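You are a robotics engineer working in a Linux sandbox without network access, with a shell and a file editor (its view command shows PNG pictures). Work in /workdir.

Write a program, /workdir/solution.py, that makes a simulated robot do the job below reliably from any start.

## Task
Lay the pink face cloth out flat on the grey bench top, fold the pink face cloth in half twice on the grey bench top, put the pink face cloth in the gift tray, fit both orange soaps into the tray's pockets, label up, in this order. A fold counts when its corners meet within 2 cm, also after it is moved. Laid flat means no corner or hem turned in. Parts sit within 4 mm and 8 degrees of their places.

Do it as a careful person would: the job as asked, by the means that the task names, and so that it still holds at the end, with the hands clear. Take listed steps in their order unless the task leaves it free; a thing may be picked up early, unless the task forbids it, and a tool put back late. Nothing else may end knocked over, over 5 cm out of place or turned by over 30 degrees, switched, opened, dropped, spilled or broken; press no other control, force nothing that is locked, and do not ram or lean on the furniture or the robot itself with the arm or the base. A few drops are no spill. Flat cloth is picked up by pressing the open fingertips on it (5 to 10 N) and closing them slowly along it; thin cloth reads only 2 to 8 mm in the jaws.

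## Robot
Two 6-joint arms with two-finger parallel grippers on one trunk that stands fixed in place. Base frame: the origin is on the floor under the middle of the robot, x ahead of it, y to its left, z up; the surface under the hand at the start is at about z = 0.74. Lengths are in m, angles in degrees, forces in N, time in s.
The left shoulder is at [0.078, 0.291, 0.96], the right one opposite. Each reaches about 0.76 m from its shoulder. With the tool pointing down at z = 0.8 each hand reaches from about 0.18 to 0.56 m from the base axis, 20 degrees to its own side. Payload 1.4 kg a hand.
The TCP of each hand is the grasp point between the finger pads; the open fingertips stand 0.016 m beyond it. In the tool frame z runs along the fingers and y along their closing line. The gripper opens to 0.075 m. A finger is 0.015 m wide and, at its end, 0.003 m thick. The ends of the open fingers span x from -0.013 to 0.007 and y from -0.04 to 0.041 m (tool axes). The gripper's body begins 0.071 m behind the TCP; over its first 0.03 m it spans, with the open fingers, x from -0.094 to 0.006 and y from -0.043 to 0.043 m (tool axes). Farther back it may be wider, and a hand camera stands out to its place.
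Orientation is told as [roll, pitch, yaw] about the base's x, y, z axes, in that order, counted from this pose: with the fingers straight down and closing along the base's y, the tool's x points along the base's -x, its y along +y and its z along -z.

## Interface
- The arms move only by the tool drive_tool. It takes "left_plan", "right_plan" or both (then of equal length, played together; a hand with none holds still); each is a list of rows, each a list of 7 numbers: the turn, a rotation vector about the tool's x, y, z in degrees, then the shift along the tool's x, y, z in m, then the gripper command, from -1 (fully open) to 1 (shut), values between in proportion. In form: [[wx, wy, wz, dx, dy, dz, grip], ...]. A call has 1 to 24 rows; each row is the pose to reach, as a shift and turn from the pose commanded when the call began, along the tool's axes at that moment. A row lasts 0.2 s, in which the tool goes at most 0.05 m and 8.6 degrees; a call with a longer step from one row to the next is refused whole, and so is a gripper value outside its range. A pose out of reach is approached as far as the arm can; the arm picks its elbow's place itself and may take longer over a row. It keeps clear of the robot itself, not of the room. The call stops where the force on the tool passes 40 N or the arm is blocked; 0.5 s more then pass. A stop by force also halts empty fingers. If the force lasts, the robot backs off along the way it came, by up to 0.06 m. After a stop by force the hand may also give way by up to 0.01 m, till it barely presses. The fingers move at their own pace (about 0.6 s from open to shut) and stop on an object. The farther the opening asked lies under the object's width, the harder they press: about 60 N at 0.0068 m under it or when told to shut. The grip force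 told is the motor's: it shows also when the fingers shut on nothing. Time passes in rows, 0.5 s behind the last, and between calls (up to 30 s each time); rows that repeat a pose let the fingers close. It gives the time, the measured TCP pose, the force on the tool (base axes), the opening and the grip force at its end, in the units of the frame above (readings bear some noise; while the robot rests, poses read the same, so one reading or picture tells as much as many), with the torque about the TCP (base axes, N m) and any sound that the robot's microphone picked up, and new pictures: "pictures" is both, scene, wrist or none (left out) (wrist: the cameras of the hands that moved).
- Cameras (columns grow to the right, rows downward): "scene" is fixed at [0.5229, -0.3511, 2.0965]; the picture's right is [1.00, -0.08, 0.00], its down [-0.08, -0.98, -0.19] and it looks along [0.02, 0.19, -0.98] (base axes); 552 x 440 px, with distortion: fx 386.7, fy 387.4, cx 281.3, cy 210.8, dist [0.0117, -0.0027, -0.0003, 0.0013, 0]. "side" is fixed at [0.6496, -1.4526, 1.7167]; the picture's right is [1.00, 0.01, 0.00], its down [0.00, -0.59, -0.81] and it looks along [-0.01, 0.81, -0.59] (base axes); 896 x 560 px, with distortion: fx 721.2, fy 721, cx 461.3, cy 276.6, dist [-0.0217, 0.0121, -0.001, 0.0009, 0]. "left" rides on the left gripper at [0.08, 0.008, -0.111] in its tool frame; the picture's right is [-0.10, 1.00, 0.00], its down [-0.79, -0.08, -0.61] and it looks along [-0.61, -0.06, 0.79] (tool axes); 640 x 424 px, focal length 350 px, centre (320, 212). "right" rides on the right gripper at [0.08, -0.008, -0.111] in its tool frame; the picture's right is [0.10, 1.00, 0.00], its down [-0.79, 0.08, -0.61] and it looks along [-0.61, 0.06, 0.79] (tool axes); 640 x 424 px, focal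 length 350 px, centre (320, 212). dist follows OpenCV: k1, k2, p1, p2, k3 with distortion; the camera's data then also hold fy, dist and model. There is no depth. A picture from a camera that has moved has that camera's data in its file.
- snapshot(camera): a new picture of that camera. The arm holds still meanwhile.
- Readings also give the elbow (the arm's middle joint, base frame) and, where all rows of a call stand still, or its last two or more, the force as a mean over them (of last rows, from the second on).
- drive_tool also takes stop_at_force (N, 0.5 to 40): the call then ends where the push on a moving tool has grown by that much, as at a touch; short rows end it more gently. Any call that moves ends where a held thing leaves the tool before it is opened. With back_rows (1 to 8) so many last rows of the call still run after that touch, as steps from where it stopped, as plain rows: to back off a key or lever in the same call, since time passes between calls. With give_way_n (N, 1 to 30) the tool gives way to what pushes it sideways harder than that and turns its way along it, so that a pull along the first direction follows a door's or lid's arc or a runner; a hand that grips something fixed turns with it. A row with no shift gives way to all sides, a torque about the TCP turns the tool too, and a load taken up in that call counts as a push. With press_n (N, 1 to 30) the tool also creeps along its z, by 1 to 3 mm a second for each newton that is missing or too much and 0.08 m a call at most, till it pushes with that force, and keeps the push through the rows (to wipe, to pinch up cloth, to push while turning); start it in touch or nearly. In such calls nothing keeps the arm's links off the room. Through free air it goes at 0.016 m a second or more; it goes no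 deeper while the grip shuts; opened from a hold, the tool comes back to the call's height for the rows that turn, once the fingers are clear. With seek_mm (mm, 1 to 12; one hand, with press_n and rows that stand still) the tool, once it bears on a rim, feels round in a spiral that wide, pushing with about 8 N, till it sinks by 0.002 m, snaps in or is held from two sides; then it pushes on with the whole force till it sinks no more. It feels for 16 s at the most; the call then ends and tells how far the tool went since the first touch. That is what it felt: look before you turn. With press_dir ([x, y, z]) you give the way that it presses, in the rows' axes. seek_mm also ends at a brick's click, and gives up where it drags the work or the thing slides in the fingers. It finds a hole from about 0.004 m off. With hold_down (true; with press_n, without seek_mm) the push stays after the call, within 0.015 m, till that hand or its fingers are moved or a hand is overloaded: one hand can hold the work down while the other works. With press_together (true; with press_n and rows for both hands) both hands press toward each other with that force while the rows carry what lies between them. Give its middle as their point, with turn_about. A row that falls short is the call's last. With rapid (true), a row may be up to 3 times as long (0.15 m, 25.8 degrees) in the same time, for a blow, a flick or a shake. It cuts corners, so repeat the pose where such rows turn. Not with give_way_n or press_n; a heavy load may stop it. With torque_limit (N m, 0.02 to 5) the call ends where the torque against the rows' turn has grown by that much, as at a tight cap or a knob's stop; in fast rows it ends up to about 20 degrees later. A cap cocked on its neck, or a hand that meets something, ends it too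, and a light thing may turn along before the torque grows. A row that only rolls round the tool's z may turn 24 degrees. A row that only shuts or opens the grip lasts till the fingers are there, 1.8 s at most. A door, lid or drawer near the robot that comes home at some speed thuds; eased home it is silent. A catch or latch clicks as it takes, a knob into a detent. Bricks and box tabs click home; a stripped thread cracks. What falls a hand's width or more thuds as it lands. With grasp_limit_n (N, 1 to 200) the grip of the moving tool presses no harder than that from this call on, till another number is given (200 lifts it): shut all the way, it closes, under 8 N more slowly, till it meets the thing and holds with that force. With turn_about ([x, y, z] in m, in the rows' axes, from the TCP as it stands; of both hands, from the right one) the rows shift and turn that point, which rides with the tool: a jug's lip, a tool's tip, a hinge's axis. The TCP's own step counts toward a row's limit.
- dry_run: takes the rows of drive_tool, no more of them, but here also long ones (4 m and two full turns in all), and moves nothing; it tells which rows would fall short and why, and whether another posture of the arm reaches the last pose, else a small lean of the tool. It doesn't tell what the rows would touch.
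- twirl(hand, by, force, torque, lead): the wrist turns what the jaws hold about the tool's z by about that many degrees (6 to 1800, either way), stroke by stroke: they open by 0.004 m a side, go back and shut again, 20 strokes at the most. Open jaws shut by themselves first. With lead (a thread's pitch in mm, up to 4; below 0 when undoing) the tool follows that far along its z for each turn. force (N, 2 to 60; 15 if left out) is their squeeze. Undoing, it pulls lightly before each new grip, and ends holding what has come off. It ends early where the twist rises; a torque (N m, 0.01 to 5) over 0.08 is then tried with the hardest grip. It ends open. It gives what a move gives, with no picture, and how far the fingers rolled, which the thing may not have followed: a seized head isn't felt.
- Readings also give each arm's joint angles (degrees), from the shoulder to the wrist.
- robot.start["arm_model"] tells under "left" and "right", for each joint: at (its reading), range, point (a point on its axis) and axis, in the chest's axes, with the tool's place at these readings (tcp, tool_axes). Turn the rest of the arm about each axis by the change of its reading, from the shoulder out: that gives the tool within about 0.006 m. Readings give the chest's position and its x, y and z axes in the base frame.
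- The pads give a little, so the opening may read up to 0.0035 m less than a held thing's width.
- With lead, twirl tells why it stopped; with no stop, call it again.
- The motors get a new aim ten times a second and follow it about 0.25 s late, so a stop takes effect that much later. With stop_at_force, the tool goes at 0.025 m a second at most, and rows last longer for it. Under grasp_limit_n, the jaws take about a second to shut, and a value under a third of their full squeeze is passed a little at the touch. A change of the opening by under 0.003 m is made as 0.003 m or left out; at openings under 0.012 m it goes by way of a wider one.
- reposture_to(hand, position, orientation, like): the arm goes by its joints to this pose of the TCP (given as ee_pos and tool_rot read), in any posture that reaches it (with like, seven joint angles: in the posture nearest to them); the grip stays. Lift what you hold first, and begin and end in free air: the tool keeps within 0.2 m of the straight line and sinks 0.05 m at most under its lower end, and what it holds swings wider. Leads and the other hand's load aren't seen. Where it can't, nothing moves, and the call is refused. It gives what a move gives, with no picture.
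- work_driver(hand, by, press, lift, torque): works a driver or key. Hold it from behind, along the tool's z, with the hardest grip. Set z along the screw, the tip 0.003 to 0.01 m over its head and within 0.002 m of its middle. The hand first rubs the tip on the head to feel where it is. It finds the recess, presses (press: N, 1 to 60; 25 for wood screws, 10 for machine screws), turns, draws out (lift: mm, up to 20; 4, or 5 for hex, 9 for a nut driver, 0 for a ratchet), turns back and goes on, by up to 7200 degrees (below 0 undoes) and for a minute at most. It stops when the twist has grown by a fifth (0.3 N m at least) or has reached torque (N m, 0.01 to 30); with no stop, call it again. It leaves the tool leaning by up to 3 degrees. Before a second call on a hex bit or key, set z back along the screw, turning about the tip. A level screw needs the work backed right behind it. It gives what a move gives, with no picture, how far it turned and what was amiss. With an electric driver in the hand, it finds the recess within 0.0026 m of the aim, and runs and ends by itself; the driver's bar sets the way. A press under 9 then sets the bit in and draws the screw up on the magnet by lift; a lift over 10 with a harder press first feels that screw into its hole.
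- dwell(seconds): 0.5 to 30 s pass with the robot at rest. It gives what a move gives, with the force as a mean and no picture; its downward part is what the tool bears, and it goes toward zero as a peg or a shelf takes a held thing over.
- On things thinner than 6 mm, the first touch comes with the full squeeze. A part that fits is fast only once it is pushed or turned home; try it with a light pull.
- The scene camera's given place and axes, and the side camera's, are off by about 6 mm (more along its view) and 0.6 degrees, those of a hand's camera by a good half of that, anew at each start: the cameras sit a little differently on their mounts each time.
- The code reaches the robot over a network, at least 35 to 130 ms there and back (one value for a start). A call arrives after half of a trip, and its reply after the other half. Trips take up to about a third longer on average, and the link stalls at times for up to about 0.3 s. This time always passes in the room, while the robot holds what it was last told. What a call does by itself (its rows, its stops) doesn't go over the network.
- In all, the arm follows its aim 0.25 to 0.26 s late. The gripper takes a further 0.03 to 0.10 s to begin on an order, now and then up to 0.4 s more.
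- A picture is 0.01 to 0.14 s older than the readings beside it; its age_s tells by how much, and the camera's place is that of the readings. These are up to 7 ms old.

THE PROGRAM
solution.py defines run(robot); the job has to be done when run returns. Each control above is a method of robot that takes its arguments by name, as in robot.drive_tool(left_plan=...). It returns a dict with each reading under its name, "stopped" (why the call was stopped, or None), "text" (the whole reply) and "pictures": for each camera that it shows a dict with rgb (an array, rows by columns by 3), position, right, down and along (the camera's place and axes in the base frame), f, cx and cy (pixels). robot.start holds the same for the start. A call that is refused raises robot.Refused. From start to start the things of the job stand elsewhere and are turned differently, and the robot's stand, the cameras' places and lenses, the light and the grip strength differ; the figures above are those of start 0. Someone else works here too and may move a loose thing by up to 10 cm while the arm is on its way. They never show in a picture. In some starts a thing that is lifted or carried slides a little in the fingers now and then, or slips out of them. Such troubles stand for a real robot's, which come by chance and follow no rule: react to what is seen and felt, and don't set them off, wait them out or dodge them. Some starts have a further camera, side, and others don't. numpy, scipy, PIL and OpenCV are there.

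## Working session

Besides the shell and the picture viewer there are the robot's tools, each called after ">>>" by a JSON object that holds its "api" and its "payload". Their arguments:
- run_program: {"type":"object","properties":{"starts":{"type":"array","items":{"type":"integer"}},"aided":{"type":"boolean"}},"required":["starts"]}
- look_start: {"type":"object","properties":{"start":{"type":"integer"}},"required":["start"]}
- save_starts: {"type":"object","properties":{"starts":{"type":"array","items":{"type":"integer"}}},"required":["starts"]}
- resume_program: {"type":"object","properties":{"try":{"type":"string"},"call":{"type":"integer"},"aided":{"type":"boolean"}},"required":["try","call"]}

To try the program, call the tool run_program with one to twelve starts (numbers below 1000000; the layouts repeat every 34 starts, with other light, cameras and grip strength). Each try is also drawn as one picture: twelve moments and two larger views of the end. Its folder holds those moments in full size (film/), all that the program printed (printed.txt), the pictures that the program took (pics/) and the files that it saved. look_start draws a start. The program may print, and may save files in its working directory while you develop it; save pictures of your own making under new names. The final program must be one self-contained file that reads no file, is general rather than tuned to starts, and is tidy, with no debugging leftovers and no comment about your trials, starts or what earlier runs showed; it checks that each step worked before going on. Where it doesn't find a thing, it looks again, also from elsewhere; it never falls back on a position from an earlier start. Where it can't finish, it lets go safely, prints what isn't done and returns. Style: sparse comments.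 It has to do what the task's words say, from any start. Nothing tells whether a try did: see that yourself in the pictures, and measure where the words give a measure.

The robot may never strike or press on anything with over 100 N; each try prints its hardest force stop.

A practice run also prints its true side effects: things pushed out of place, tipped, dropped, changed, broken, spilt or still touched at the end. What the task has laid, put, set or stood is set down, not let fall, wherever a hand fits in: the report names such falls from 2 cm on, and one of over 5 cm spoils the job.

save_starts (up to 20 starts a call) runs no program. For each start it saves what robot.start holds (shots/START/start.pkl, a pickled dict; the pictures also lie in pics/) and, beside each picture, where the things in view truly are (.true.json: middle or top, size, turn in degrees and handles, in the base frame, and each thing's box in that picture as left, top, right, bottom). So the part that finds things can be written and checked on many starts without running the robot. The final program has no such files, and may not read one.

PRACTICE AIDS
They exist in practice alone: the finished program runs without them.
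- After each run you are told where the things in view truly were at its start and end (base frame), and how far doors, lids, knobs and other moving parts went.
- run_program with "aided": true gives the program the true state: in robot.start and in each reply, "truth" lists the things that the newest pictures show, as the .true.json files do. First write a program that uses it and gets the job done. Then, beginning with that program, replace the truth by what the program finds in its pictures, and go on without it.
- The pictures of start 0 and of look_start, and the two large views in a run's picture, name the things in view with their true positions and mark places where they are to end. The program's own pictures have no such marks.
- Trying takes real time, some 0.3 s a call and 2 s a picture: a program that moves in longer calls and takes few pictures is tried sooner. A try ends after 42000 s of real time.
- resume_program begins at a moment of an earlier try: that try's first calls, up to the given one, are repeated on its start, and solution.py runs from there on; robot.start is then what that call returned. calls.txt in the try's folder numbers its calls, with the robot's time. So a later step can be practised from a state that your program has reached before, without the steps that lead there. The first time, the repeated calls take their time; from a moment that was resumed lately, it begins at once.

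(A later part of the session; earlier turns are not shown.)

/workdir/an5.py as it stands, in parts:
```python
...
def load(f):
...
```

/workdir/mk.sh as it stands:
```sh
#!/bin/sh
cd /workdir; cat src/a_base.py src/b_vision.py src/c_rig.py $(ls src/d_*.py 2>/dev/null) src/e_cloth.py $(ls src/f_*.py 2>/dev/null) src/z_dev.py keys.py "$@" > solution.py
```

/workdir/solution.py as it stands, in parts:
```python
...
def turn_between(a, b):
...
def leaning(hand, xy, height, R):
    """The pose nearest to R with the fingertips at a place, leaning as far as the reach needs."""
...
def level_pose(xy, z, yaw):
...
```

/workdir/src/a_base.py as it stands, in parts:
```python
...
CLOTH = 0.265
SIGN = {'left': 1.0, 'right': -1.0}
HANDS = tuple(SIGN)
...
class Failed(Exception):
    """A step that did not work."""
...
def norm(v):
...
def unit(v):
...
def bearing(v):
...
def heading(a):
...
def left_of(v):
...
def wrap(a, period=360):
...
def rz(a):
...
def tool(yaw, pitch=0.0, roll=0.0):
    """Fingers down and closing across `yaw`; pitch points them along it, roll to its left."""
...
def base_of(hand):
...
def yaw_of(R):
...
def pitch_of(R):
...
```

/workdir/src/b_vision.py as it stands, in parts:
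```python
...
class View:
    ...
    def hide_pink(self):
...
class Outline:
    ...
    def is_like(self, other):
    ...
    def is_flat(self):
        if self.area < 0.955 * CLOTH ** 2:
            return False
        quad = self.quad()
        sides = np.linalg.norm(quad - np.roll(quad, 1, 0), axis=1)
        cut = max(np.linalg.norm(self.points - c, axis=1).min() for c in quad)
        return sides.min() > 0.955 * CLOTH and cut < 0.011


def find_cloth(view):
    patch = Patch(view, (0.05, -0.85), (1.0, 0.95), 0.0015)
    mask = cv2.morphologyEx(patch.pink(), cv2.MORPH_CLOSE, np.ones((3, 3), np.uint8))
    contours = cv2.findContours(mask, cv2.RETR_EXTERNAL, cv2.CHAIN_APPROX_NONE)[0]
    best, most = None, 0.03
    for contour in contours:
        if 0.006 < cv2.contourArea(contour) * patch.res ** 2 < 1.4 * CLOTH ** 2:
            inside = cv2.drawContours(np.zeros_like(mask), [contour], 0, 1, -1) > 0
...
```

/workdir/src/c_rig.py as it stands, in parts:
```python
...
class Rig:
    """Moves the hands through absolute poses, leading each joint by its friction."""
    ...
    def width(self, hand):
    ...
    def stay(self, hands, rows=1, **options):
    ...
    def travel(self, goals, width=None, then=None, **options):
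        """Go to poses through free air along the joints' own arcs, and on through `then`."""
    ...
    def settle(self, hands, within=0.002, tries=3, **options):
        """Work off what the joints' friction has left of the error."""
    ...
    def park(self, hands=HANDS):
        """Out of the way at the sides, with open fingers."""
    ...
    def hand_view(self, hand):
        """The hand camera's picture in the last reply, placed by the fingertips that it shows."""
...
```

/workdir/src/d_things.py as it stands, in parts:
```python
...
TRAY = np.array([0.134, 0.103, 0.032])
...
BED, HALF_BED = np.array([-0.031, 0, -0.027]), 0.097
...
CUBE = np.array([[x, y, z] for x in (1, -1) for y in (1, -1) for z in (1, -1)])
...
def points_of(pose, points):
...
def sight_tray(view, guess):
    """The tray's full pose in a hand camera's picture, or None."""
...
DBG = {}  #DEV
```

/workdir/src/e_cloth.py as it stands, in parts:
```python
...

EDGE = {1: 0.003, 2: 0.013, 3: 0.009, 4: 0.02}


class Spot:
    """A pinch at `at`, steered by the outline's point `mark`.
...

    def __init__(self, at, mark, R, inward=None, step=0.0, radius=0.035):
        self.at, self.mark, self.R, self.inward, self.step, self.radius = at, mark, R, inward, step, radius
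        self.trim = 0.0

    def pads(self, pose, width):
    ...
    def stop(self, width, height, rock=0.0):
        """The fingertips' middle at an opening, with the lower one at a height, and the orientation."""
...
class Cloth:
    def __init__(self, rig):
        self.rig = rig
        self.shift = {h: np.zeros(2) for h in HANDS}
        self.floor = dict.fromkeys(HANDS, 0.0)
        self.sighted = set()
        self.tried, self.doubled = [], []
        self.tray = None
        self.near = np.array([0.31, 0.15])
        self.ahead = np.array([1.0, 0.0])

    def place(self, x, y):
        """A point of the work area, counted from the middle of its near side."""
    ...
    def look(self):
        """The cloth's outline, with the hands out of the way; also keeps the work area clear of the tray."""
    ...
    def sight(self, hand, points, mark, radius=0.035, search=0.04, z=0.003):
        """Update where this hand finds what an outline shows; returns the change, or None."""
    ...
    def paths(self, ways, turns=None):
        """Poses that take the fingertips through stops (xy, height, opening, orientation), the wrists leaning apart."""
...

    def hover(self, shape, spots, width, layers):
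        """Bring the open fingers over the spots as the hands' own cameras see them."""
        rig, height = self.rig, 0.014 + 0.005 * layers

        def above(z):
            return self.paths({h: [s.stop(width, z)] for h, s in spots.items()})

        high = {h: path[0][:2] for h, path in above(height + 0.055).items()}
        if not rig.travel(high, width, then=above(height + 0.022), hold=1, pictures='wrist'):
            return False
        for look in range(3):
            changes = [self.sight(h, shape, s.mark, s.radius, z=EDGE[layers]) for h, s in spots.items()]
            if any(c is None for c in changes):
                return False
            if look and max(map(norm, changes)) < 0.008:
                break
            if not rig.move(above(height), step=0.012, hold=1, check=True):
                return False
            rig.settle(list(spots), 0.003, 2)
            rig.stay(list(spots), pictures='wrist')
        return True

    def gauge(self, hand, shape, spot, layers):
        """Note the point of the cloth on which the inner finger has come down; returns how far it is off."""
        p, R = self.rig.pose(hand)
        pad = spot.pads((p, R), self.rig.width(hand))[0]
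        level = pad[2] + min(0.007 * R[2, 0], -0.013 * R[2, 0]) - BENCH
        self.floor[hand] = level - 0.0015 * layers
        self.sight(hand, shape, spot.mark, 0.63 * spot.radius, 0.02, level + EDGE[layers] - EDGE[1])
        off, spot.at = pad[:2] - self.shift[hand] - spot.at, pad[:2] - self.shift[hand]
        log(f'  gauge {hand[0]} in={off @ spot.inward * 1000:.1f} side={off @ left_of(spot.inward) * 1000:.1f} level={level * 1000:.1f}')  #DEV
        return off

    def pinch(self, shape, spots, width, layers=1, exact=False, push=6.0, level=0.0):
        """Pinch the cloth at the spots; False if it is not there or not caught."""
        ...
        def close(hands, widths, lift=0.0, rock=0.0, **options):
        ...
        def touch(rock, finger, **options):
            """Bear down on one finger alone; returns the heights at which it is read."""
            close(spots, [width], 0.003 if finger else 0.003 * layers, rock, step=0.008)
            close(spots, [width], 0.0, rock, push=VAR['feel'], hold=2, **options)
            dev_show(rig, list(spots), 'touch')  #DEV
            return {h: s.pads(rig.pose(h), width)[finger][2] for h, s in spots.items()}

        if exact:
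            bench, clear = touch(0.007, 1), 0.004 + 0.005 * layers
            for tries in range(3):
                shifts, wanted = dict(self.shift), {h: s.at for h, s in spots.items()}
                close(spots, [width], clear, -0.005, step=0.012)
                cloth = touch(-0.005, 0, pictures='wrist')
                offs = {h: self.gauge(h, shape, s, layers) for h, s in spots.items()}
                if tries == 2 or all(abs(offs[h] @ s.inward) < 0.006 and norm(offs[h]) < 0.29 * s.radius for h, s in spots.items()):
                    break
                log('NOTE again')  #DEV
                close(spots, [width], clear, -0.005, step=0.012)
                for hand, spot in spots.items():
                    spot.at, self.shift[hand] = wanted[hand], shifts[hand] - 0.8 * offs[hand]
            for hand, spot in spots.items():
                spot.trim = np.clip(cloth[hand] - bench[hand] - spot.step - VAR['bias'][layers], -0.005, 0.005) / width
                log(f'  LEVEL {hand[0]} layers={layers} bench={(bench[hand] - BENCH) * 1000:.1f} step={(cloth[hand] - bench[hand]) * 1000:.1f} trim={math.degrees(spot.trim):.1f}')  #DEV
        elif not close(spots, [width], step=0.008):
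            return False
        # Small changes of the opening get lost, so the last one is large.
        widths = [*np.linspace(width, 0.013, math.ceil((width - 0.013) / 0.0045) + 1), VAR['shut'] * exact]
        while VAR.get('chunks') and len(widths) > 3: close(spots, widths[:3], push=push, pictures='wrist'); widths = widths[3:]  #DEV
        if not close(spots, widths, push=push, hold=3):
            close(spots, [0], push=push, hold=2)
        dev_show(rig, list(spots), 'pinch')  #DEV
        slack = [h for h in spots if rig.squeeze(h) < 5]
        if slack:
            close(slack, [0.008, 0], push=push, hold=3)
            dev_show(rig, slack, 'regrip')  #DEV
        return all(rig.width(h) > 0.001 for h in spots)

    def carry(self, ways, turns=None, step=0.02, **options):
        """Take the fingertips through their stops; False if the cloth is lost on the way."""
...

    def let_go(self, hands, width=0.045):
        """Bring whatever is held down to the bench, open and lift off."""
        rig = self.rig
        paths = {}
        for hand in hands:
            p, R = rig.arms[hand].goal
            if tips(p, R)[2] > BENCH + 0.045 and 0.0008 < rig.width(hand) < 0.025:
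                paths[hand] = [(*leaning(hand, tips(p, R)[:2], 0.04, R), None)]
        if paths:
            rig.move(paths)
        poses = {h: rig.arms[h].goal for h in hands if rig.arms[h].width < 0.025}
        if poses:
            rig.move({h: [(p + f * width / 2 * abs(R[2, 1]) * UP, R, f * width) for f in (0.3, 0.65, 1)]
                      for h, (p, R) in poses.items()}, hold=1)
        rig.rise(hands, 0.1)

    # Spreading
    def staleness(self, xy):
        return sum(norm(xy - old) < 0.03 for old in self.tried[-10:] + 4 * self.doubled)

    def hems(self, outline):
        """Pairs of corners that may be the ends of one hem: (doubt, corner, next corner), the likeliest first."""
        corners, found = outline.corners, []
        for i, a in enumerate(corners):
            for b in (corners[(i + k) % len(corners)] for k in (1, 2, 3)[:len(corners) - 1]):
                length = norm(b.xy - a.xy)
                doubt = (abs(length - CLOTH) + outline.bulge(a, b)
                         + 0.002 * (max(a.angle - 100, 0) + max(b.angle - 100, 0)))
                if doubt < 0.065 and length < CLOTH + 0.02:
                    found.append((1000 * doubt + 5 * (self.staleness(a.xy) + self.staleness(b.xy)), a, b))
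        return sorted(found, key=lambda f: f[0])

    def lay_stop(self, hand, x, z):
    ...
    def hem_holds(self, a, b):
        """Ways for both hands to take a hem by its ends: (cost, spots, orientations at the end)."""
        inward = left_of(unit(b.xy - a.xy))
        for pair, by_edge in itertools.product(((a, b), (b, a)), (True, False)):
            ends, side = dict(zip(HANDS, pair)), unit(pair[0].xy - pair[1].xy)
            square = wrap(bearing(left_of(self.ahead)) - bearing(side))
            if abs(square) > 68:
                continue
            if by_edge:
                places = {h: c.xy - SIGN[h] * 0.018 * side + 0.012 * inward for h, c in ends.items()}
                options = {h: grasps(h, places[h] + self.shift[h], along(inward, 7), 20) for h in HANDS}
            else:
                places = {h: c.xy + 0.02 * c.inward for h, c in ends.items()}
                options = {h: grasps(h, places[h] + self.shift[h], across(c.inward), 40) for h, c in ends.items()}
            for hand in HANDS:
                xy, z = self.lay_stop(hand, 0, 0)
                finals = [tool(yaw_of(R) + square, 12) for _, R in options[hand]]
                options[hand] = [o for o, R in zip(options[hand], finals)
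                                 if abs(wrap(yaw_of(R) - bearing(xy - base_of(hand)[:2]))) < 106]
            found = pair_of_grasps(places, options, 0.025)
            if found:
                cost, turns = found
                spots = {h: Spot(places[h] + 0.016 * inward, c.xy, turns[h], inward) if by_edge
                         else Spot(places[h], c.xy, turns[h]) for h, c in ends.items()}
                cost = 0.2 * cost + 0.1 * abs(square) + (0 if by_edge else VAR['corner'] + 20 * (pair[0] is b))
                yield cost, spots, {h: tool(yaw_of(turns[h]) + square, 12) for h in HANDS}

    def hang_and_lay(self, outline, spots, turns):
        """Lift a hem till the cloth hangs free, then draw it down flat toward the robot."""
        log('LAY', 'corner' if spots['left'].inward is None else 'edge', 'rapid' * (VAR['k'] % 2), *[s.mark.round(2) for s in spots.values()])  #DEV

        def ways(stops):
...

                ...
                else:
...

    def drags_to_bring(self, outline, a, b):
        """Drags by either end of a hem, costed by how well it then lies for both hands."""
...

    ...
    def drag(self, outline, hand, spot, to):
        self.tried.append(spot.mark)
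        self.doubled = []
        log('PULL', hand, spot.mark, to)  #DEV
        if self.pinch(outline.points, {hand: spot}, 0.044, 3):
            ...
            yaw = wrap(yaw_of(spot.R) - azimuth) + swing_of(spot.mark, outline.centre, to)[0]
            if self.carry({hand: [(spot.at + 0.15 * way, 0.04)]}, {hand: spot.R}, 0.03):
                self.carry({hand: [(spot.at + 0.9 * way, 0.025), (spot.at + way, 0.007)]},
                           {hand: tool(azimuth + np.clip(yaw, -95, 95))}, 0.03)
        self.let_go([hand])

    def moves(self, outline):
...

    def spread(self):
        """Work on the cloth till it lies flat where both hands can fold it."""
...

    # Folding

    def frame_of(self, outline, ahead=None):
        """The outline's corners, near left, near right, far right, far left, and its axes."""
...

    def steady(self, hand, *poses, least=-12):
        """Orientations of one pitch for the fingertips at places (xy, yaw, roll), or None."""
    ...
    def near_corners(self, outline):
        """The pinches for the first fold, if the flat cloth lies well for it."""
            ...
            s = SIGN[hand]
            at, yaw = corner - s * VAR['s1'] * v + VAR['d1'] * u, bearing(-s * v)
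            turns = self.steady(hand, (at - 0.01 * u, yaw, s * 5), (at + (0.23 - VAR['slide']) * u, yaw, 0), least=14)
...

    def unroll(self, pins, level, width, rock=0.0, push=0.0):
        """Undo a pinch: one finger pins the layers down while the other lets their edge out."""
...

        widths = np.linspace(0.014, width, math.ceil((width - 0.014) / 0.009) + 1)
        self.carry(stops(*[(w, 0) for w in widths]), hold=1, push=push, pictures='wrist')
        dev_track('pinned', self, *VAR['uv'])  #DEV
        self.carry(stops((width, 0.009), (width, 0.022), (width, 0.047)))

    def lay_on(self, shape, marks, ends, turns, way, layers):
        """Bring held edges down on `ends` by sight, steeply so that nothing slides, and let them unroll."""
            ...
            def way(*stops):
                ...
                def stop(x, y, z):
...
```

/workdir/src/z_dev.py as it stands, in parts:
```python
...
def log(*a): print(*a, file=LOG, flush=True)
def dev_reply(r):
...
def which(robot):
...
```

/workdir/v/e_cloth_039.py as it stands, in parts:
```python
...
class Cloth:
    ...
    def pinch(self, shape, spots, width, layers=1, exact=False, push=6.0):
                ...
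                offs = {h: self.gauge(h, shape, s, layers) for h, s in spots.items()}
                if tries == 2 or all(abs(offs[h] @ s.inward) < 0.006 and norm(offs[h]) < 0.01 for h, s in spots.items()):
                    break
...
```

```bash
cd /workdir; cp src/e_cloth.py v/e_cloth_040.py; python3 - <<'E'
s=open('src/e_cloth.py').read()
def rep(a,b,n=1):
    global s
    assert s.count(a)>=1,a
    s=s.replace(a,b) if n==0 else s.replace(a,b,n)
def between(a,b,new):
    global s
    i=s.index(a); j=s.index(b,i) if b else len(s); s=s[:i]+new+s[j:]

rep('''EDGE = {1: 0.003, 2: 0.013, 3: 0.009, 4: 0.02}
''','''# The height of the cloth's silhouette by its layers; 3 stands for a heap.
EDGE = {1: 0.003, 2: 0.013, 3: 0.009, 4: 0.02}
BED_LEVEL = TRAY[2] + BED[2]
''')
rep('''            if any(c is None for c in changes):
                return False
''','''            if any(c is None for c in changes):
                self.shift, self.sighted = {h: np.zeros(2) for h in HANDS}, set()
                return False
''')
rep('''        self.sight(hand, shape, spot.mark, 0.63 * spot.radius, 0.02, level + EDGE[layers] - EDGE[1])
''','''        change = self.sight(hand, shape, spot.mark, 0.022, 0.02, level + EDGE[layers] - EDGE[1])
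        if change is not None and layers > 1:
            # The finger's dent bends the edges ahead, so only the nearest one is trusted.
            self.shift[hand] = self.shift[hand] - change + (change @ spot.inward) * spot.inward
''')
rep('''    def __init__(self, at, mark, R, inward=None, step=0.0, radius=0.035):
        self.at, self.mark, self.R, self.inward, self.step, self.radius = at, mark, R, inward, step, radius
        self.trim = 0.0
''','''    def __init__(self, at, mark, R, inward=None, step=0.0, trim=0.0):
        self.at, self.mark, self.R, self.inward, self.step, self.trim = at, mark, R, inward, step, trim
''')
rep("self.sight(h, shape, s.mark, s.radius, z=EDGE[layers])","self.sight(h, shape, s.mark, radius, z=EDGE[layers])")
rep("def hover(self, shape, spots, width, layers):","def hover(self, shape, spots, width, layers, radius=0.035):")
rep("norm(offs[h]) < 0.29 * s.radius","norm(offs[h]) < 0.01")
rep('''        while VAR.get('chunks') and len(widths) > 3: close(spots, widths[:3], push=push, pictures='wrist'); widths = widths[3:]  #DEV
''','')
rep("push=VAR['feel']","push=4.0")
rep("VAR['bias'][layers]","bias")
rep("            for hand, spot in spots.items():\n                spot.trim =","            bias = 0.001 if layers < 4 else -0.003\n            for hand, spot in spots.items():\n                spot.trim =")
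rep("VAR['shut'] * exact","0.0012 * exact")
rep("    def let_go(self, hands, width=0.045):\n        \"\"\"Bring whatever is held down to the bench, open and lift off.\"\"\"\n        rig = self.rig\n        paths = {}\n        for hand in hands:",
    "    def let_go(self):\n        \"\"\"Bring whatever is held down to the bench, open and lift off.\"\"\"\n        rig, width = self.rig, 0.045\n        paths = {}\n        for hand in HANDS:")
rep("poses = {h: rig.arms[h].goal for h in hands if rig.arms[h].width < 0.025}","poses = {h: rig.arms[h].goal for h in HANDS if rig.arms[h].width < 0.025}")
rep('''        rig.rise(hands, 0.1)
''','''        rig.rise(HANDS, 0.1)

    def attempt(self, step, *details):
        """Make a step, let go whatever comes of it, and look again."""
        try:
            step(*details)
        except (Failed, self.rig.robot.Refused) as why:
            print(f'A step was cut short: {why}')
            log('NOTE cut short', why)  #DEV
        self.let_go()
        return self.look()
''')
rep('''        return sum(norm(xy - old) < 0.03 for old in self.tried[-10:] + 4 * self.doubled)
''','''        return sum(norm(xy - old) < 0.03 for old in self.tried[-10:] + 4 * self.doubled)
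''')
rep('''        corners, found = outline.corners, []
''','''        corners = [c for c in outline.corners if sum(norm(c.xy - old) < 0.045 for old in self.doubled) < 2]
        found = []
''')
rep("VAR['corner'] + 20","15 + 20")
between("        log('LAY', 'corner'","    def drags_to_bring",'''        log('LAY', 'corner' if spots['left'].inward is None else 'edge', *[s.mark.round(2) for s in spots.values()])  #DEV

        def ways(*stops):
            return {h: [self.lay_stop(h, x, z) for x, z in stops] for h in HANDS}

        self.tried += [s.mark for s in spots.values()]
        if not (self.pinch(outline.points, spots, 0.044)
                and self.carry({h: [(s.at, 0.04)] for h, s in spots.items()}, {h: s.R for h, s in spots.items()})):
            return
        doubled = [s.mark for h, s in spots.items() if self.rig.width(h) > 0.0056]
        if doubled:
            log('NOTE doubled')  #DEV
            self.doubled += doubled
            return
        self.doubled = []
        if self.carry(ways((0.15, 0.2), (0.26, 0.31), (0.34, 0.295)), turns, 0.03, hold=3):
            self.carry(ways((0.34, 0.275), (0.34, 0.275), (0.25, 0.24), (0.16, 0.165), (0.095, 0.09), (0.06, 0.055),
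                            (0.035, 0.032), (0.015, 0.017), (0, 0.008)), turns, 0.12, rapid=True)

''')
rep('''        self.tried.append(spot.mark)
        self.doubled = []
''','''        self.tried.append(spot.mark)
''')
rep('''            if self.carry({hand: [(spot.at + 0.15 * way, 0.04)]}, {hand: spot.R}, 0.03):
''','''            if self.carry({hand: [(spot.at + 0.15 * way, 0.04)]}, {hand: spot.R}, 0.03):
                self.doubled = []
''')
rep('''95))}, 0.03)
        self.let_go([hand])
''','''95))}, 0.03)
''')
between("    def spread(self):","    # Folding",'''    def spread(self, outline):
        """Work on the cloth till it lies flat where both hands can fold it."""
        stuck = 0
        for _ in range(VAR['attempts']):
            if outline.is_flat() and self.near_corners(outline):
                return outline
            moves = list(itertools.islice(self.moves(outline), stuck // 2 + 1))
            if not moves:
                raise Failed('no corner of the cloth is within reach')
            move, *details = moves[stuck // 2 % len(moves)]
            before, outline = outline, self.attempt(move, outline, *details)
            stuck = stuck + 1 if outline.is_like(before) else 0
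        raise Failed('the cloth does not lie flat')

''')
between("            at, yaw = corner - s * VAR['s1']","    def unroll",'''            at, yaw = corner - s * 0.022 * v + 0.027 * u, bearing(-s * v)
            turns = self.steady(hand, (at - 0.01 * u, yaw, s * 5), (at + 0.115 * u, yaw, 0), least=14)
            if not turns:
                return None
            spots[hand] = Spot(at, corner, turns[1], u, 0.003)
        return spots

''')
between("    def lay_on(",None,'''    def lay_on(self, shape, marks, ends, turns, way, layers, sights):
        """Bring held edges down on `ends` by sight, steeply so that nothing slides, and let them unroll.

        Each sight is (search, gain, limit, stops before it). The cameras look along the hem and judge
        that distance poorly, so what they find that way counts only up to the limit, and by the gain.
        """
        rig, start, side = self.rig, dict(self.shift), left_of(way)

        def approach(*stops, **options):
            return self.carry({h: [(xy - x * way, self.floor[h] + z) for x, z in stops] for h, xy in ends.items()},
                              turns, 0.015, hold=1, **options)

        for search, gain, limit, *stops in sights:
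            if not approach(*stops):
                break
            if search < 0.03:
                rig.settle(list(ends), 0.002, 2)
            rig.stay(list(ends), pictures='wrist')
            for hand in ends:
                self.sight(hand, shape, marks[hand], 0.022, search, self.floor[hand] + EDGE[layers] + 0.001)
                aside = (self.shift[hand] - start[hand]) @ side
                self.shift[hand] = self.shift[hand] + (gain * np.clip(aside, -limit, limit) - aside) * side
            dev_track('lay', self, *VAR['uv'])  #DEV
        else:
            level = 0.003 + 0.005 * layers
            pins = {h: Spot(xy - 0.003 * way, None, tool(yaw_of(turns[h]), pitch_of(turns[h])), -way)
                    for h, xy in ends.items()}
            if approach((0.005, 0.018 + 0.008 * layers), (0, 0.004 + 0.008 * layers)):
                self.carry({h: [(*s.stop(0.006, self.floor[h] + level)[:2], None, s.R)] for h, s in pins.items()},
                           None, 0.008, hold=1)
                self.unroll(pins, level, 0.04 + 0.006 * layers, -0.3)
        self.shift = start

    def first_fold(self, outline):
        """Lift the near hem till the rest has slid closer, then lay it on the far hem."""
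        log('FOLD1')  #DEV
        quad, u, v = self.frame_of(outline)
        dev_order(quad); VAR['uv'] = u, v  #DEV
        spots = self.near_corners(outline)
        if not self.pinch(quad, spots, 0.039, exact=True):
            return
        slid, ends = quad - 0.115 * u, {}
        marks, turns = dict(zip(HANDS, slid[:1:-1])), {h: s.R for h, s in spots.items()}
        for hand, spot in spots.items():
            # A hem that is not doubled over in the jaws gives less when it is let out.
            grip, single = spot.at - spot.mark, self.rig.width(hand) < 0.004
            short = 0.0237 + 0.35 * grip @ u + 0.005 * SIGN[hand] - 0.003 * single
            # The upper layer is set off to the right, as the inner layers creep out in the second fold.
            ends[hand] = marks[hand] - short * u + (grip @ v - 0.0105) * v
            log('BITE', hand, round(1000 * grip @ u), round(1000 * grip @ v), self.rig.width(hand))  #DEV
        if self.carry({h: [(s.at + 0.003 * u, 0.03), (s.at - 0.04 * u, 0.145)] for h, s in spots.items()}, turns):
            self.lay_on(slid, marks, ends, turns, u, 1, [(0.06, 1, 0.006, (0.11, 0.085), (0.1, 0.06)),
                                                         (0.04, 1, 0.02, (0.062, 0.075), (0.04, 0.068)),
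                                                         (0.02, 1, 0.025, (0.022, 0.055), (0.012, 0.04))])

    def second_fold(self, outline, least):
        """Lay the strip's left end on its right one, if the jaws hold a thickness of at `least` that."""
        log('FOLD2')  #DEV
        rig, hand, bite, inset = self.rig, 'left', 0.034, 0.05
        quad, u, v = self.frame_of(outline)
        VAR['uv'] = u, v  #DEV
        left, right = unit(quad[0] - quad[3]), unit(quad[1] - quad[2])
        edge, end = quad[3] + inset * left, quad[2] + inset * right
        turns = self.steady(hand, (edge, bearing(u), 0), (end + bite * v, bearing(u), 20), least=0)
        if not turns:
            return self.slide(quad, self.place(0.09, 0))
        spot = Spot(edge - bite * v, quad[3] + 0.5 * inset * left, turns[0], -v, 0.006)
        if not self.pinch(quad, {hand: spot}, bite + 0.014, 2, True, push=8.0):
            return
        grip = spot.at - edge
        end = end + grip - (0.003 + 2 * grip @ v) * v - 0.001 * u
        rise = [(spot.at + f * (end - spot.at), z) for f, z in ((0.3, 0.085), (0.45, 0.095))]
        if (self.carry({hand: [(spot.at - 0.004 * v, 0.025, None, spot.stop(0, 0)[3])]}) and rig.width(hand) > least
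                and self.carry({hand: rise}, {hand: turns[0]}) and rig.width(hand) > least):
            self.lay_on(quad, {hand: quad[2]}, {hand: end}, {hand: turns[1]}, -v, 2,
                        [(0.06, 0.55, 0.012, (0.062, 0.096)), (0.04, 0.55, 0.012, (0.042, 0.088), (0.022, 0.07)),
                         (0.02, 0.55, 0.012, (0.011, 0.053))])
        else:
            log('NOTE thin', rig.width(hand))  #DEV
            # The lower layer is slipping out: draw the end back taut and let it settle.
            self.carry({hand: [(spot.at + 0.008 * v, 0.04, None, turns[0])]})
            self.carry({hand: [(spot.at + 0.02 * v, 0.04, 0.04), (spot.at + 0.035 * v, 0.05, 0.06)]},
                       {hand: turns[0]}, 0.008)

    # Stowing

    def slide(self, quad, to, level=0.0):
        """Press the open fingers on the folded cloth and shift it as a whole."""
        log('SLIDE', quad.mean(0), to)  #DEV
        at = quad.mean(0)
        for hand in sorted(HANDS, key=lambda h: norm(at - base_of(h)[:2])):
            yaw = bearing(at - base_of(hand)[:2])
            turns = self.steady(hand, (at, yaw, 0), (to, yaw, 0))
            if turns:
                break
        else:
            raise Failed('the folded cloth is out of reach')
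        turn = {hand: turns[0]}
        if (self.hover(quad, {hand: Spot(at, at, turns[0])}, 0.066, 4, 0.07)
                and self.carry({hand: [(at, level + 0.012)]}, turn, 0.01)
                and self.carry({hand: [(at, level + 0.009)]}, turn, push=5.0, hold=1)):
            self.carry({hand: [(to, level + 0.009)]}, turn, 0.01, push=5.0, hold=1)

    def landing(self, tray, turn, rest):
        """For a pinch with the packet's spine `rest` behind it and its middle to the left:
        where it ends in the tray, the way to the spine, and how far the tray reaches that way."""
        trail = heading(bearing(tray[1][:, 0]) + turn)
        end = points_of(tray, BED)[:2] + (HALF_BED - VAR['gap'] - rest[0]) * trail - rest[1] * left_of(trail)
        return end, trail, ((points_of(tray, CUBE * TRAY)[:, :2] - end) @ trail).max()

    def stow_plan(self, at, inward):
        """How best to pinch the packet at a place and land it: (orientation, turn in the tray), or None."""
        hand, plans, yaw = 'right', [], bearing(inward) - 90
        for turn in (0, 90, 180, 270):
            end, trail, wall = self.landing(self.tray, turn, (0.095, 0.025))
            azimuth, final = bearing(end - base_of(hand)[:2]), bearing(trail) - 90
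            if abs(wrap(final - azimuth)) < 100:
                poses = (at - 0.025 * inward, yaw, 8), (at, yaw, 40)
                both = self.steady(hand, *poses, (end, final, 35), (end + wall * trail, final, 40),
                                   (end - 0.025 * trail, final, 10), least=-4)
                turns = both or self.steady(hand, *poses, least=-4)
                if turns:
                    pitch = pitch_of(turns[0])
                    plans.append((abs(pitch) + 50 * (not both) + 0.2 * abs(wrap(final - yaw)) + 100 * wall,
                                  tool(yaw, pitch), turn))
        log('  plans', [(round(c), round(pitch_of(R)), t) for c, R, t in plans])  #DEV
        return min(plans, key=lambda p: p[0])[1:] if plans else None

    def stow(self, outline, bite, least):
        """Scoop the packet up by its open end and draw it down into the tray."""
        log('STOW', VAR['land'])  #DEV
        rig, hand = self.rig, 'right'
        quad, u, v = self.frame_of(outline, self.spine)
        edge, level = quad[1] + VAR['s3'] * unit(quad[0] - quad[1]), BED_LEVEL * (self.overhang(outline) < 0.04)
        plan = self.stow_plan(edge + bite * u, u)
        if not plan:
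            return self.slide(quad, self.place(0.09, -0.06))
        R, turn = plan
        spot = Spot(edge + bite * u, quad[1] + 0.03 * v, R, u, 0.012)

        def landing(tray):
            rest = 0.138 - (spot.at - edge) @ u, (quad.mean(0) - spot.at) @ v
            end, trail, wall = self.landing(tray, turn, rest)
            Q = rz(math.radians(bearing(trail) - bearing(u))) @ R
            return Spot(end, None, Q, trail, 0.008, spot.trim), wall

        def down(*stops, **options):
            return self.carry({hand: [(end.at + x * end.inward, self.floor[hand] - level + z, None,
                                       end.stop(0, 0, 0.004 * (z > 0.03))[3]) for x, z in stops]}, **options)

        end, _ = landing(self.tray)
        rig.travel({hand: self.paths({hand: [(end.at + 0.02 * end.inward, 0.1, None, end.stop(0, 0)[3])]})[hand][0][:2]},
                   0.06, hold=1, pictures='wrist')
        shift, view = np.r_[self.shift[hand], 0], rig.hand_view(hand)
        view.hide_pink()
        seen = sight_tray(view, (self.tray[0] + shift, self.tray[1]))
        log('  tray', None if seen is None else (seen[0] - self.tray[0] - shift) * 1000); DBG.clear()  #DEV
        if not self.pinch(quad, {hand: spot}, bite + 0.018, 4, True, 8.0, level):
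            return
        rig.stay([hand], pictures='wrist'); dev_state('held', u, v); VAR['uv'] = u, v  #DEV
        if rig.width(hand) < least:
            log('NOTE thin', rig.width(hand))  #DEV
            return self.unroll({hand: spot}, 0.008, bite + 0.012)
        end, wall = landing(self.tray if seen is None else (seen[0] - np.r_[self.shift[hand], 0], seen[1]))
        VAR['uv'] = end.inward, left_of(end.inward)  #DEV
        stops = VAR['lands'][VAR['land']](wall)
        if (self.carry({hand: [(spot.at + x * u, z) for x, z in ((0.005, 0.045), (0.025, 0.095), (0.03, 0.15))]},
                       {hand: spot.stop(0, 0)[3]})
                and down(stops[0], step=0.025, hold=1, pictures='wrist')
                and not dev_state('over', *VAR['uv'])  #DEV
                and down(*stops[1:4], step=0.012, hold=0, pictures='wrist')
                and not dev_state('mid', *VAR['uv'])  #DEV
                and down(*stops[4:], step=0.01, hold=1, pictures='wrist')):
            dev_state('down', *VAR['uv'])  #DEV
            self.spine = end.inward
            self.unroll({hand: end}, 0.01 + BED_LEVEL - level, bite + 0.008, push=1.5)

    def overhang(self, outline):
        """How far the cloth reaches beyond the tray's bed."""
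        local = (outline.points - points_of(self.tray, BED)[:2]) @ self.tray[1][:2, :2]
        return abs(local).max() - HALF_BED

    def fold(self, outline):
        """From any state to a packet on the bench; a cloth that comes undone is spread again."""
        for _ in range(5):
            outline = self.attempt(self.first_fold, self.spread(outline))
            dev_state('fold1', *VAR['uv'])  #DEV
            if not outline.is_folded(1, 0.5):
                continue
            for least in (0.0058, 0.0058, 0.0058, 0.003, 0.003):
                outline = self.attempt(self.second_fold, outline, least)
                dev_state('fold2', self.spine, left_of(self.spine))  #DEV
                if not outline.is_folded(1, 0.5):
                    break
            if outline.is_folded(0.5, 0.5):
                self.spine = left_of(self.ahead)
                return outline
        raise Failed('the cloth is not folded')

    def put_in(self, outline):
        """Stow the packet; returns the cloth's outline, and whether it lies folded in the tray."""
        for bite, least in ((VAR['d3'], 0.0092), (VAR['d3'] + 0.008, 0.0092), (0.052, 0.007), (0.052, 0.005), (0.052, 0.005)):
            outline = self.attempt(self.stow, outline, bite, least)
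            dev_state('stow', self.spine, left_of(self.spine)); dev_tray(self, outline)  #DEV
            if not outline.is_folded(0.5, 0.5) or self.overhang(outline) < 0.012:
                break
        return outline, outline.is_folded(0.5, 0.5) and self.overhang(outline) < 0.012
''')
rep("        self.ahead = np.array([1.0, 0.0])\n","        self.ahead = np.array([1.0, 0.0])\n        self.spine = left_of(self.ahead)\n")
rep("        self.carry(stops(*[(w, 0) for w in widths]), hold=1, push=push, pictures='wrist')\n        dev_track('pinned', self, *VAR['uv'])  #DEV\n","        self.carry(stops(*[(w, 0) for w in widths]), hold=1, push=push)\n        if push: self.rig.stay(list(pins), pictures='wrist', push=push); dev_state('pinned', *VAR['uv'])  #DEV\n")
open('src/e_cloth.py','w').write(s)

s=open('src/b_vision.py').read()
rep('''        return sides.min() > 0.955 * CLOTH and cut < 0.011
''','''        return sides.min() > 0.955 * CLOTH and cut < 0.011

    def is_folded(self, length, width):
        """Whether it is about a rectangle of these shares of the cloth's side."""
        if not -0.035 < self.area / CLOTH ** 2 - length * width < 0.085:
            return False
        quad = self.quad()
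        sides = np.sort(np.linalg.norm(quad - np.roll(quad, 1, 0), axis=1))
        return abs(sides - 0.01 - CLOTH * np.repeat([width, length], 2)).max() < 0.035
''')
open('src/b_vision.py','w').write(s)

s=open('src/z_dev.py').read()
s+='''
def dev_tray(job, o):
    w = job.spine; c = points_of(job.tray, BED)[:2]; rel = (o.points - c) @ np.array([w, left_of(w)]).T
    log('BED along', (rel[:, 0].min() * 1000).round(), (rel[:, 0].max() * 1000).round(), 'across', (rel[:, 1].min() * 1000).round(), (rel[:, 1].max() * 1000).round(), 'area', round(o.area / CLOTH ** 2, 3), 'overhang', round(job.overhang(o), 3), 'tray', job.tray[0][:2].round(3))
def quiet(f):
    def g(*a, **k):
        try: return f(*a, **k)
        except (KeyError, TypeError): return None
    return g
dev_state, dev_track, dev_order, dev_misfit = map(quiet, (dev_state, dev_track, dev_order, dev_misfit))
'''
open('src/z_dev.py','w').write(s)
E
cat > src/x28.py <<'E'
STARTS=[1,2,3,4,5,9,10,12,19,22,26,29]
def defaults():
    VAR.update(attempts=9, gap=0.018, s3=0.045, d3=0.042, soap_attempts=4, lands=dict(
        high=lambda W:[(W,0.15),(W-0.012,0.112),(W-0.045,0.088),(0.04,0.062),(0.018,0.036),(0.006,0.023),(0,0.016)],
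        low=lambda W:[(W+0.03,0.15),(W+0.02,0.115),(W-0.01,0.082),(W-0.05,0.058),(0.035,0.043),(0.014,0.025),(0,0.016)],
        arc=lambda W:[(0.06,0.15),(0.058,0.112),(0.045,0.08),(0.027,0.05),(0.012,0.03),(0.004,0.021),(0,0.016)]))
def run(robot):
    try: main(robot)
    except Exception: log('  | EXC',traceback.format_exc()[-600:])
def main(robot):
    dev_reply(robot.start); n=which(robot); i=STARTS.index(n) if n in STARTS else 0; defaults()
    rig=Rig(robot); job=Cloth(rig); kinds=['high','low','arc']
    o=job.fold(job.look())
    for k in range(3):
        if NOW[0]>400: break
        VAR['land']=kinds[(i+k*(1+i//3%2))%3]
        if k: VAR['d3']=0.038
        o,ok=job.put_in(o)
        if not ok: break
    rig.park()
E
./mk.sh src/x28.py; W=0.0104 SEQ="[2,3,4,4]" python3 fake.py 1 2 19; grep EXC -A12 log.txt; grep -v "carry\|touch\|TR " log.txt | cut -c1-150 | head -70
```

```text
1 290.1999999999999
2 329.99999999999966
19 292.59999999999985
LOOK t=3/1 area=1.03 angles=[90, 93, 90, 95] open=0.4 top=0.791 oc=[[0.512, 0.242, 0.743], [0.402, 0.179, 0.75], [0.48, 0.116, 0.748], [0.617, 0.178, 
FOLD1
  sight left [ 3. -5.] [0. 0.] 0.99
  sight right [1. 1.] [ 2. -3.] 0.99
  sight left [0. 0.] [ 3. -5.] 1.0
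  sight right [0. 0.] [ 3. -2.] 0.99
  sight left [-1. -7.] [ 3. -5.] 0.99
  gauge l in=-4.6 side=6.5 level=-5.5
  sight right [-2. 16.] [ 3. -2.] 0.99
  gauge r in=-3.5 side=-24.0 level=-12.1
NOTE again
  sight left [-5. -2.] [  7. -10.] 1.0
  gauge l in=-0.8 side=1.4 level=-5.7
  sight right [-6. -6.] [ 6. 17.] 0.99
  gauge r in=0.1 side=-2.2 level=-13.0
  LEVEL l layers=1 bench=-4.8 step=0.9 trim=-4.6
  LEVEL r layers=1 bench=-11.0 step=-0.5 trim=-6.5
  pinch   t=25 l p=[0.317 0.261 0.749] e=[-13.9   1.8  -7.4] rot=[  3. -14. -91.] F=[-0.  2. -0.] w=0.0104 ff=50
  pinch   t=25 r p=[0.318 0.032 0.739] e=[-10.8 -13.1 -17.4] rot=[ -2. -11.  90.] F=[ 0. -0. -1.] w=0.0104 ff=50
BITE left 26 -21 0.0104
BITE right 27 20 0.0104
  sight left [44.  5.] [  2. -12.] 1.0
  sight right None [-0. 11.] 1.0
  sight left None [46. -7.] 0.15
  sight right None [-0. 11.] 0.47
  sight left None [46. -7.] 0.41
  sight right None [-0. 11.] 0.53
LOOK t=48/2 area=0.53 angles=[101, 91, 83, 80] open=0.4 top=0.791 oc=[[0.512, 0.242, 0.743], [0.402, 0.179, 0.75], [0.48, 0.116, 0.748], [0.617, 0.178
ST fold1 B[-137, -63] C[-215, 0] D[0, 0] max=215 z [3, 8, 10, 3] A [616, 180] top 51 t=48
FOLD2
  sight left [-9.  7.] [  2. -12.] 0.99
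  sight left [-2.  0.] [-7. -5.] 0.99
  sight left [12.  0.] [-9. -5.] 0.98
  gauge l in=-0.8 side=-7.2 level=-6.7
  LEVEL l layers=2 bench=-7.0 step=1.1 trim=-6.0
  pinch   t=62 l p=[0.386 0.258 0.741] e=[-12.6   5.4 -15.1] rot=[-14.  -5.   2.] F=[-0.  2. -0.] w=0.0104 ff=50
  sight left [10.  5.] [-9. -5.] 0.99
  sight left [4. 0.] [-4. -0.] 1.0
  sight left [0. 0.] [-4. -0.] 0.99
LOOK t=84/2 area=0.27 angles=[95, 87, 88, 86] open=0.4 top=0.791 oc=[[0.512, 0.242, 0.743], [0.402, 0.179, 0.75], [0.48, 0.116, 0.748], [0.617, 0.178,
ST fold2 B[-62, 137] C[1, 215] D[0, 0] max=215 z [3, 8, 10, 3] A [178, -617] top 51 t=84
STOW high
  plans [(31, 2, 90), (15, 2, 180), (83, 2, 270)]
  tray None
  sight right [-13.  -8.] [-0. 11.] 0.99
  sight right [-3.  0.] [-13.   3.] 0.99
  sight right [8. 1.] [-16.   3.] 0.98
  gauge r in=-8.4 side=5.1 level=-8.1
NOTE again
  sight right [ 5. -5.] [-12.   9.] 0.99
  gauge r in=-2.5 side=5.1 level=-8.5
  LEVEL r layers=4 bench=-13.3 step=4.9 trim=-3.9
  pinch   t=106 r p=[0.391 0.028 0.718] e=[-15.5 -23.1 -36.2] rot=[29.  1. -1.] F=[ 0. -0. -1.] w=0.0104 ff=50
ST held B[-61, 137] C[2, 215] D[0, 0] max=215 z [3, 8, 10, 3] A [175, -617] top 51 t=106
ST over B[-47, 143] C[24, 214] D[0, 0] max=215 z [3, 8, 10, 3] A [112, -632] top 51 t=112
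ST mid B[-47, 143] C[24, 214] D[0, 0] max=215 z [3, 8, 10, 3] A [112, -632] top 51 t=115
ST down B[-47, 143] C[24, 214] D[0, 0] max=215 z [3, 8, 10, 3] A [112, -632] top 51 t=117
ST pinned B[-47, 143] C[24, 214] D[0, 0] max=215 z [3, 8, 10, 3] A [112, -632] top 51 t=120
LOOK t=125/3 area=0.27 angles=[95, 87, 88, 86] open=0.4 top=0.791 oc=[[0.512, 0.242, 0.743], [0.402, 0.179, 0.75], [0.48, 0.116, 0.748], [0.617, 0.178
ST stow B[-47, 143] C[24, 214] D[0, 0] max=215 z [3, 8, 10, 3] A [112, -632] top 51 t=125
BED along 289.0 438.0 across -112.0 40.0 area 0.27 overhang 0.341 tray [ 0.405 -0.31 ]
STOW high
  plans [(29, 0, 90), (13, 0, 180), (81, 0, 270)]
  tray None
  sight right [-2. -1.] [-12.   4.] 1.0
  sight right [-2.  0.] [-14.   3.] 0.99
  sight right [9. 1.] [-16.   3.] 0.99
  gauge r in=-7.9 side=4.2 level=-8.4
NOTE again
  sight right [ 6. -5.] [-13.  10.] 0.99
```

```bash
cd /workdir; cat > bt.py <<'E'
import pickle,time,sys,numpy as np,json
G={}; exec(open('solution.py').read(),G); globals().update({k:v for k,v in G.items() if not k.startswith('__')})
defaults()
for n in range(34):
    t=[t for t in json.load(open(f'shots/{n}/pics/000_scene.true.json'))['things'] if t['name']=='wooden gift tray'][0]
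    job=Cloth(None); job.tray=level_pose(t['centre'],0.772,t['yaw']); job.near[1]=np.clip(points_of(job.tray, CUBE * TRAY)[:, 1].max() + 0.2, 0.15, 0.26)
    out=[]
    for x in (0.40,0.46):
        t0=time.time(); p=job.stow_plan(np.array([x,job.near[1]-0.09]),np.array([0,1.]))
        if not p: out.append('None'); continue
        end,trail,wall=job.landing(job.tray,p[1],(0.095,0.025)); b=end-base_of('right')[:2]; R=rz(math.radians(bearing(trail)-90))@p[0]; sp=Spot(end,None,R,trail,0.008,0.06)
        dev=[]
        for xx,z in VAR['lands']['low'](wall):
            Q=sp.stop(0,0,0.004*(z>0.03))[3]; dev.append(round(math.degrees(norm(turn_between(Q,leaning('right',end+xx*trail,z,Q)[1])))))
        out.append(f"pitch {pitch_of(p[0]):.0f} trail {bearing(trail):.0f} wall {wall:.3f} r {norm(b):.2f} dev {max(dev)} {time.time()-t0:.1f}s")
    print(n,round(job.near[1],2),*out,sep=' | ')
E
python3 bt.py
```

```text
0 | 0.17 | pitch 2 trail 61 wall 0.119 r 0.51 dev 2 0.0s | pitch 12 trail 61 wall 0.119 r 0.51 dev 0 0.0s
1 | 0.15 | pitch 0 trail 96 wall 0.119 r 0.37 dev 0 0.0s | pitch 8 trail 96 wall 0.119 r 0.37 dev 0 0.0s
2 | 0.15 | pitch 14 trail 79 wall 0.119 r 0.54 dev 0 0.0s | pitch 14 trail 79 wall 0.119 r 0.54 dev 0 0.0s
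3 | 0.16 | pitch 0 trail 44 wall 0.119 r 0.45 dev 0 0.0s | pitch 10 trail 44 wall 0.119 r 0.45 dev 0 0.0s
4 | 0.15 | pitch 0 trail 101 wall 0.119 r 0.41 dev 0 0.0s | pitch 8 trail 101 wall 0.119 r 0.41 dev 0 0.0s
5 | 0.15 | pitch 8 trail 71 wall 0.119 r 0.52 dev 2 0.0s | pitch 8 trail 71 wall 0.119 r 0.52 dev 2 0.0s
6 | 0.15 | pitch 8 trail 103 wall 0.119 r 0.46 dev 0 0.0s | pitch 8 trail 103 wall 0.119 r 0.46 dev 0 0.0s
7 | 0.15 | pitch 0 trail 64 wall 0.119 r 0.47 dev 0 0.0s | pitch 8 trail 64 wall 0.119 r 0.47 dev 0 0.0s
8 | 0.15 | pitch 0 trail 69 wall 0.119 r 0.44 dev 0 0.0s | pitch 8 trail 69 wall 0.119 r 0.44 dev 0 0.0s
9 | 0.26 | pitch 20 trail 34 wall 0.119 r 0.54 dev 0 0.0s | pitch 34 trail 124 wall 0.119 r 0.58 dev 0 0.0s
10 | 0.16 | pitch 0 trail 40 wall 0.119 r 0.51 dev 0 0.0s | pitch 10 trail 40 wall 0.119 r 0.51 dev 0 0.0s
11 | 0.15 | pitch 10 trail 102 wall 0.119 r 0.46 dev 0 0.0s | pitch 10 trail 102 wall 0.119 r 0.46 dev 0 0.0s
12 | 0.15 | pitch 0 trail 103 wall 0.119 r 0.40 dev 0 0.0s | pitch 8 trail 103 wall 0.119 r 0.40 dev 0 0.0s
13 | 0.17 | pitch 12 trail 101 wall 0.119 r 0.51 dev 0 0.0s | pitch 12 trail 101 wall 0.119 r 0.51 dev 0 0.0s
14 | 0.15 | pitch 16 trail 45 wall 0.119 r 0.56 dev 4 0.0s | pitch 16 trail 45 wall 0.119 r 0.56 dev 4 0.0s
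15 | 0.21 | pitch 8 trail 73 wall 0.119 r 0.45 dev 0 0.0s | pitch 20 trail 73 wall 0.119 r 0.45 dev 0 0.0s
16 | 0.15 | pitch 0 trail 22 wall 0.119 r 0.50 dev 0 0.0s | pitch 8 trail 22 wall 0.119 r 0.50 dev 0 0.0s
17 | 0.15 | pitch 0 trail 3 wall 0.119 r 0.48 dev 0 0.0s | pitch 22 trail 93 wall 0.119 r 0.51 dev 0 0.0sTraceback (most recent call last):
  File "/workdir/bt.py", line 14, in <module>
    Q=sp.stop(0,0,0.004*(z>0.03))[3]; dev.append(round(math.degrees(norm(turn_between(Q,leaning('right',end+xx*trail,z,Q)[1])))))
                                                                                        ~~~~~~~^^^^^^^^^^^^^^^^^^^^^^^^^^
  File "<string>", line 171, in leaning
Failed: the right hand cannot reach [0.70, 0.23]
```

```bash
cd /workdir; sed -i 's/for n in range(34):/for n in range(19,34):/' bt.py; python3 bt.py
```

```text
19 | 0.15 | pitch 0 trail 72 wall 0.181 r 0.44 dev 0 0.0s | pitch 8 trail 72 wall 0.181 r 0.44 dev 0 0.0s
20 | 0.15 | pitch 0 trail 90 wall 0.119 r 0.44 dev 0 0.0s | pitch 8 trail 90 wall 0.119 r 0.44 dev 0 0.0s
21 | 0.15 | pitch 0 trail 72 wall 0.119 r 0.46 dev 0 0.0s | pitch 8 trail 72 wall 0.119 r 0.46 dev 0 0.0s
22 | 0.15 | pitch 0 trail 54 wall 0.119 r 0.44 dev 0 0.0s | pitch 8 trail 54 wall 0.119 r 0.44 dev 0 0.0s
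23 | 0.15 | pitch 0 trail 43 wall 0.119 r 0.50 dev 2 0.0s | pitch 8 trail 43 wall 0.119 r 0.50 dev 0 0.0s
24 | 0.21 | pitch 14 trail 106 wall 0.119 r 0.51 dev 0 0.0s | pitch 20 trail 106 wall 0.119 r 0.51 dev 0 0.0s
25 | 0.15 | pitch 4 trail 94 wall 0.119 r 0.46 dev 0 0.0s | pitch 8 trail 94 wall 0.119 r 0.46 dev 0 0.0s
26 | 0.15 | pitch 0 trail 76 wall 0.181 r 0.39 dev 0 0.0s | pitch 8 trail 76 wall 0.181 r 0.39 dev 0 0.0s
27 | 0.15 | pitch 0 trail 67 wall 0.119 r 0.43 dev 0 0.0s | pitch 8 trail 67 wall 0.119 r 0.43 dev 0 0.0s
28 | 0.15 | pitch 0 trail 16 wall 0.119 r 0.50 dev 0 0.0s | pitch 8 trail 16 wall 0.119 r 0.50 dev 0 0.0s
29 | 0.15 | pitch 10 trail 90 wall 0.181 r 0.43 dev 0 0.0s | pitch 10 trail 90 wall 0.181 r 0.43 dev 0 0.0s
30 | 0.15 | pitch 0 trail 13 wall 0.119 r 0.41 dev 0 0.0s | pitch 8 trail 13 wall 0.119 r 0.41 dev 0 0.0s
31 | 0.22 | pitch 8 trail 74 wall 0.119 r 0.46 dev 0 0.0s | pitch 22 trail 74 wall 0.119 r 0.46 dev 0 0.0s
32 | 0.15 | pitch 0 trail 72 wall 0.119 r 0.47 dev 0 0.0s | pitch 8 trail 72 wall 0.119 r 0.47 dev 0 0.0s
33 | 0.15 | pitch 0 trail 61 wall 0.119 r 0.42 dev 0 0.0s | pitch 8 trail 61 wall 0.119 r 0.42 dev 0 0.0s
```

```bash
cd /workdir; python3 - <<'E'
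s=open('src/e_cloth.py').read()
s=s.replace('''        try:
            step(*details)
''','''        if NOW[0] > VAR['cap']: raise TimeoutError  #DEV
        try:
            step(*details)
''')
open('src/e_cloth.py','w').write(s)
E
sed -i 's/VAR.update(attempts=9,/VAR.update(cap=365, attempts=9,/' src/x28.py; ./mk.sh src/x28.py; W=0.0104 SEQ="[0,1,2,3,4,4]" python3 fake.py 1; grep EXC -A12 log.txt; grep -c STOW log.txt; rm -f view_*.pkl
```

```text
1 330.7999999999998
5
```

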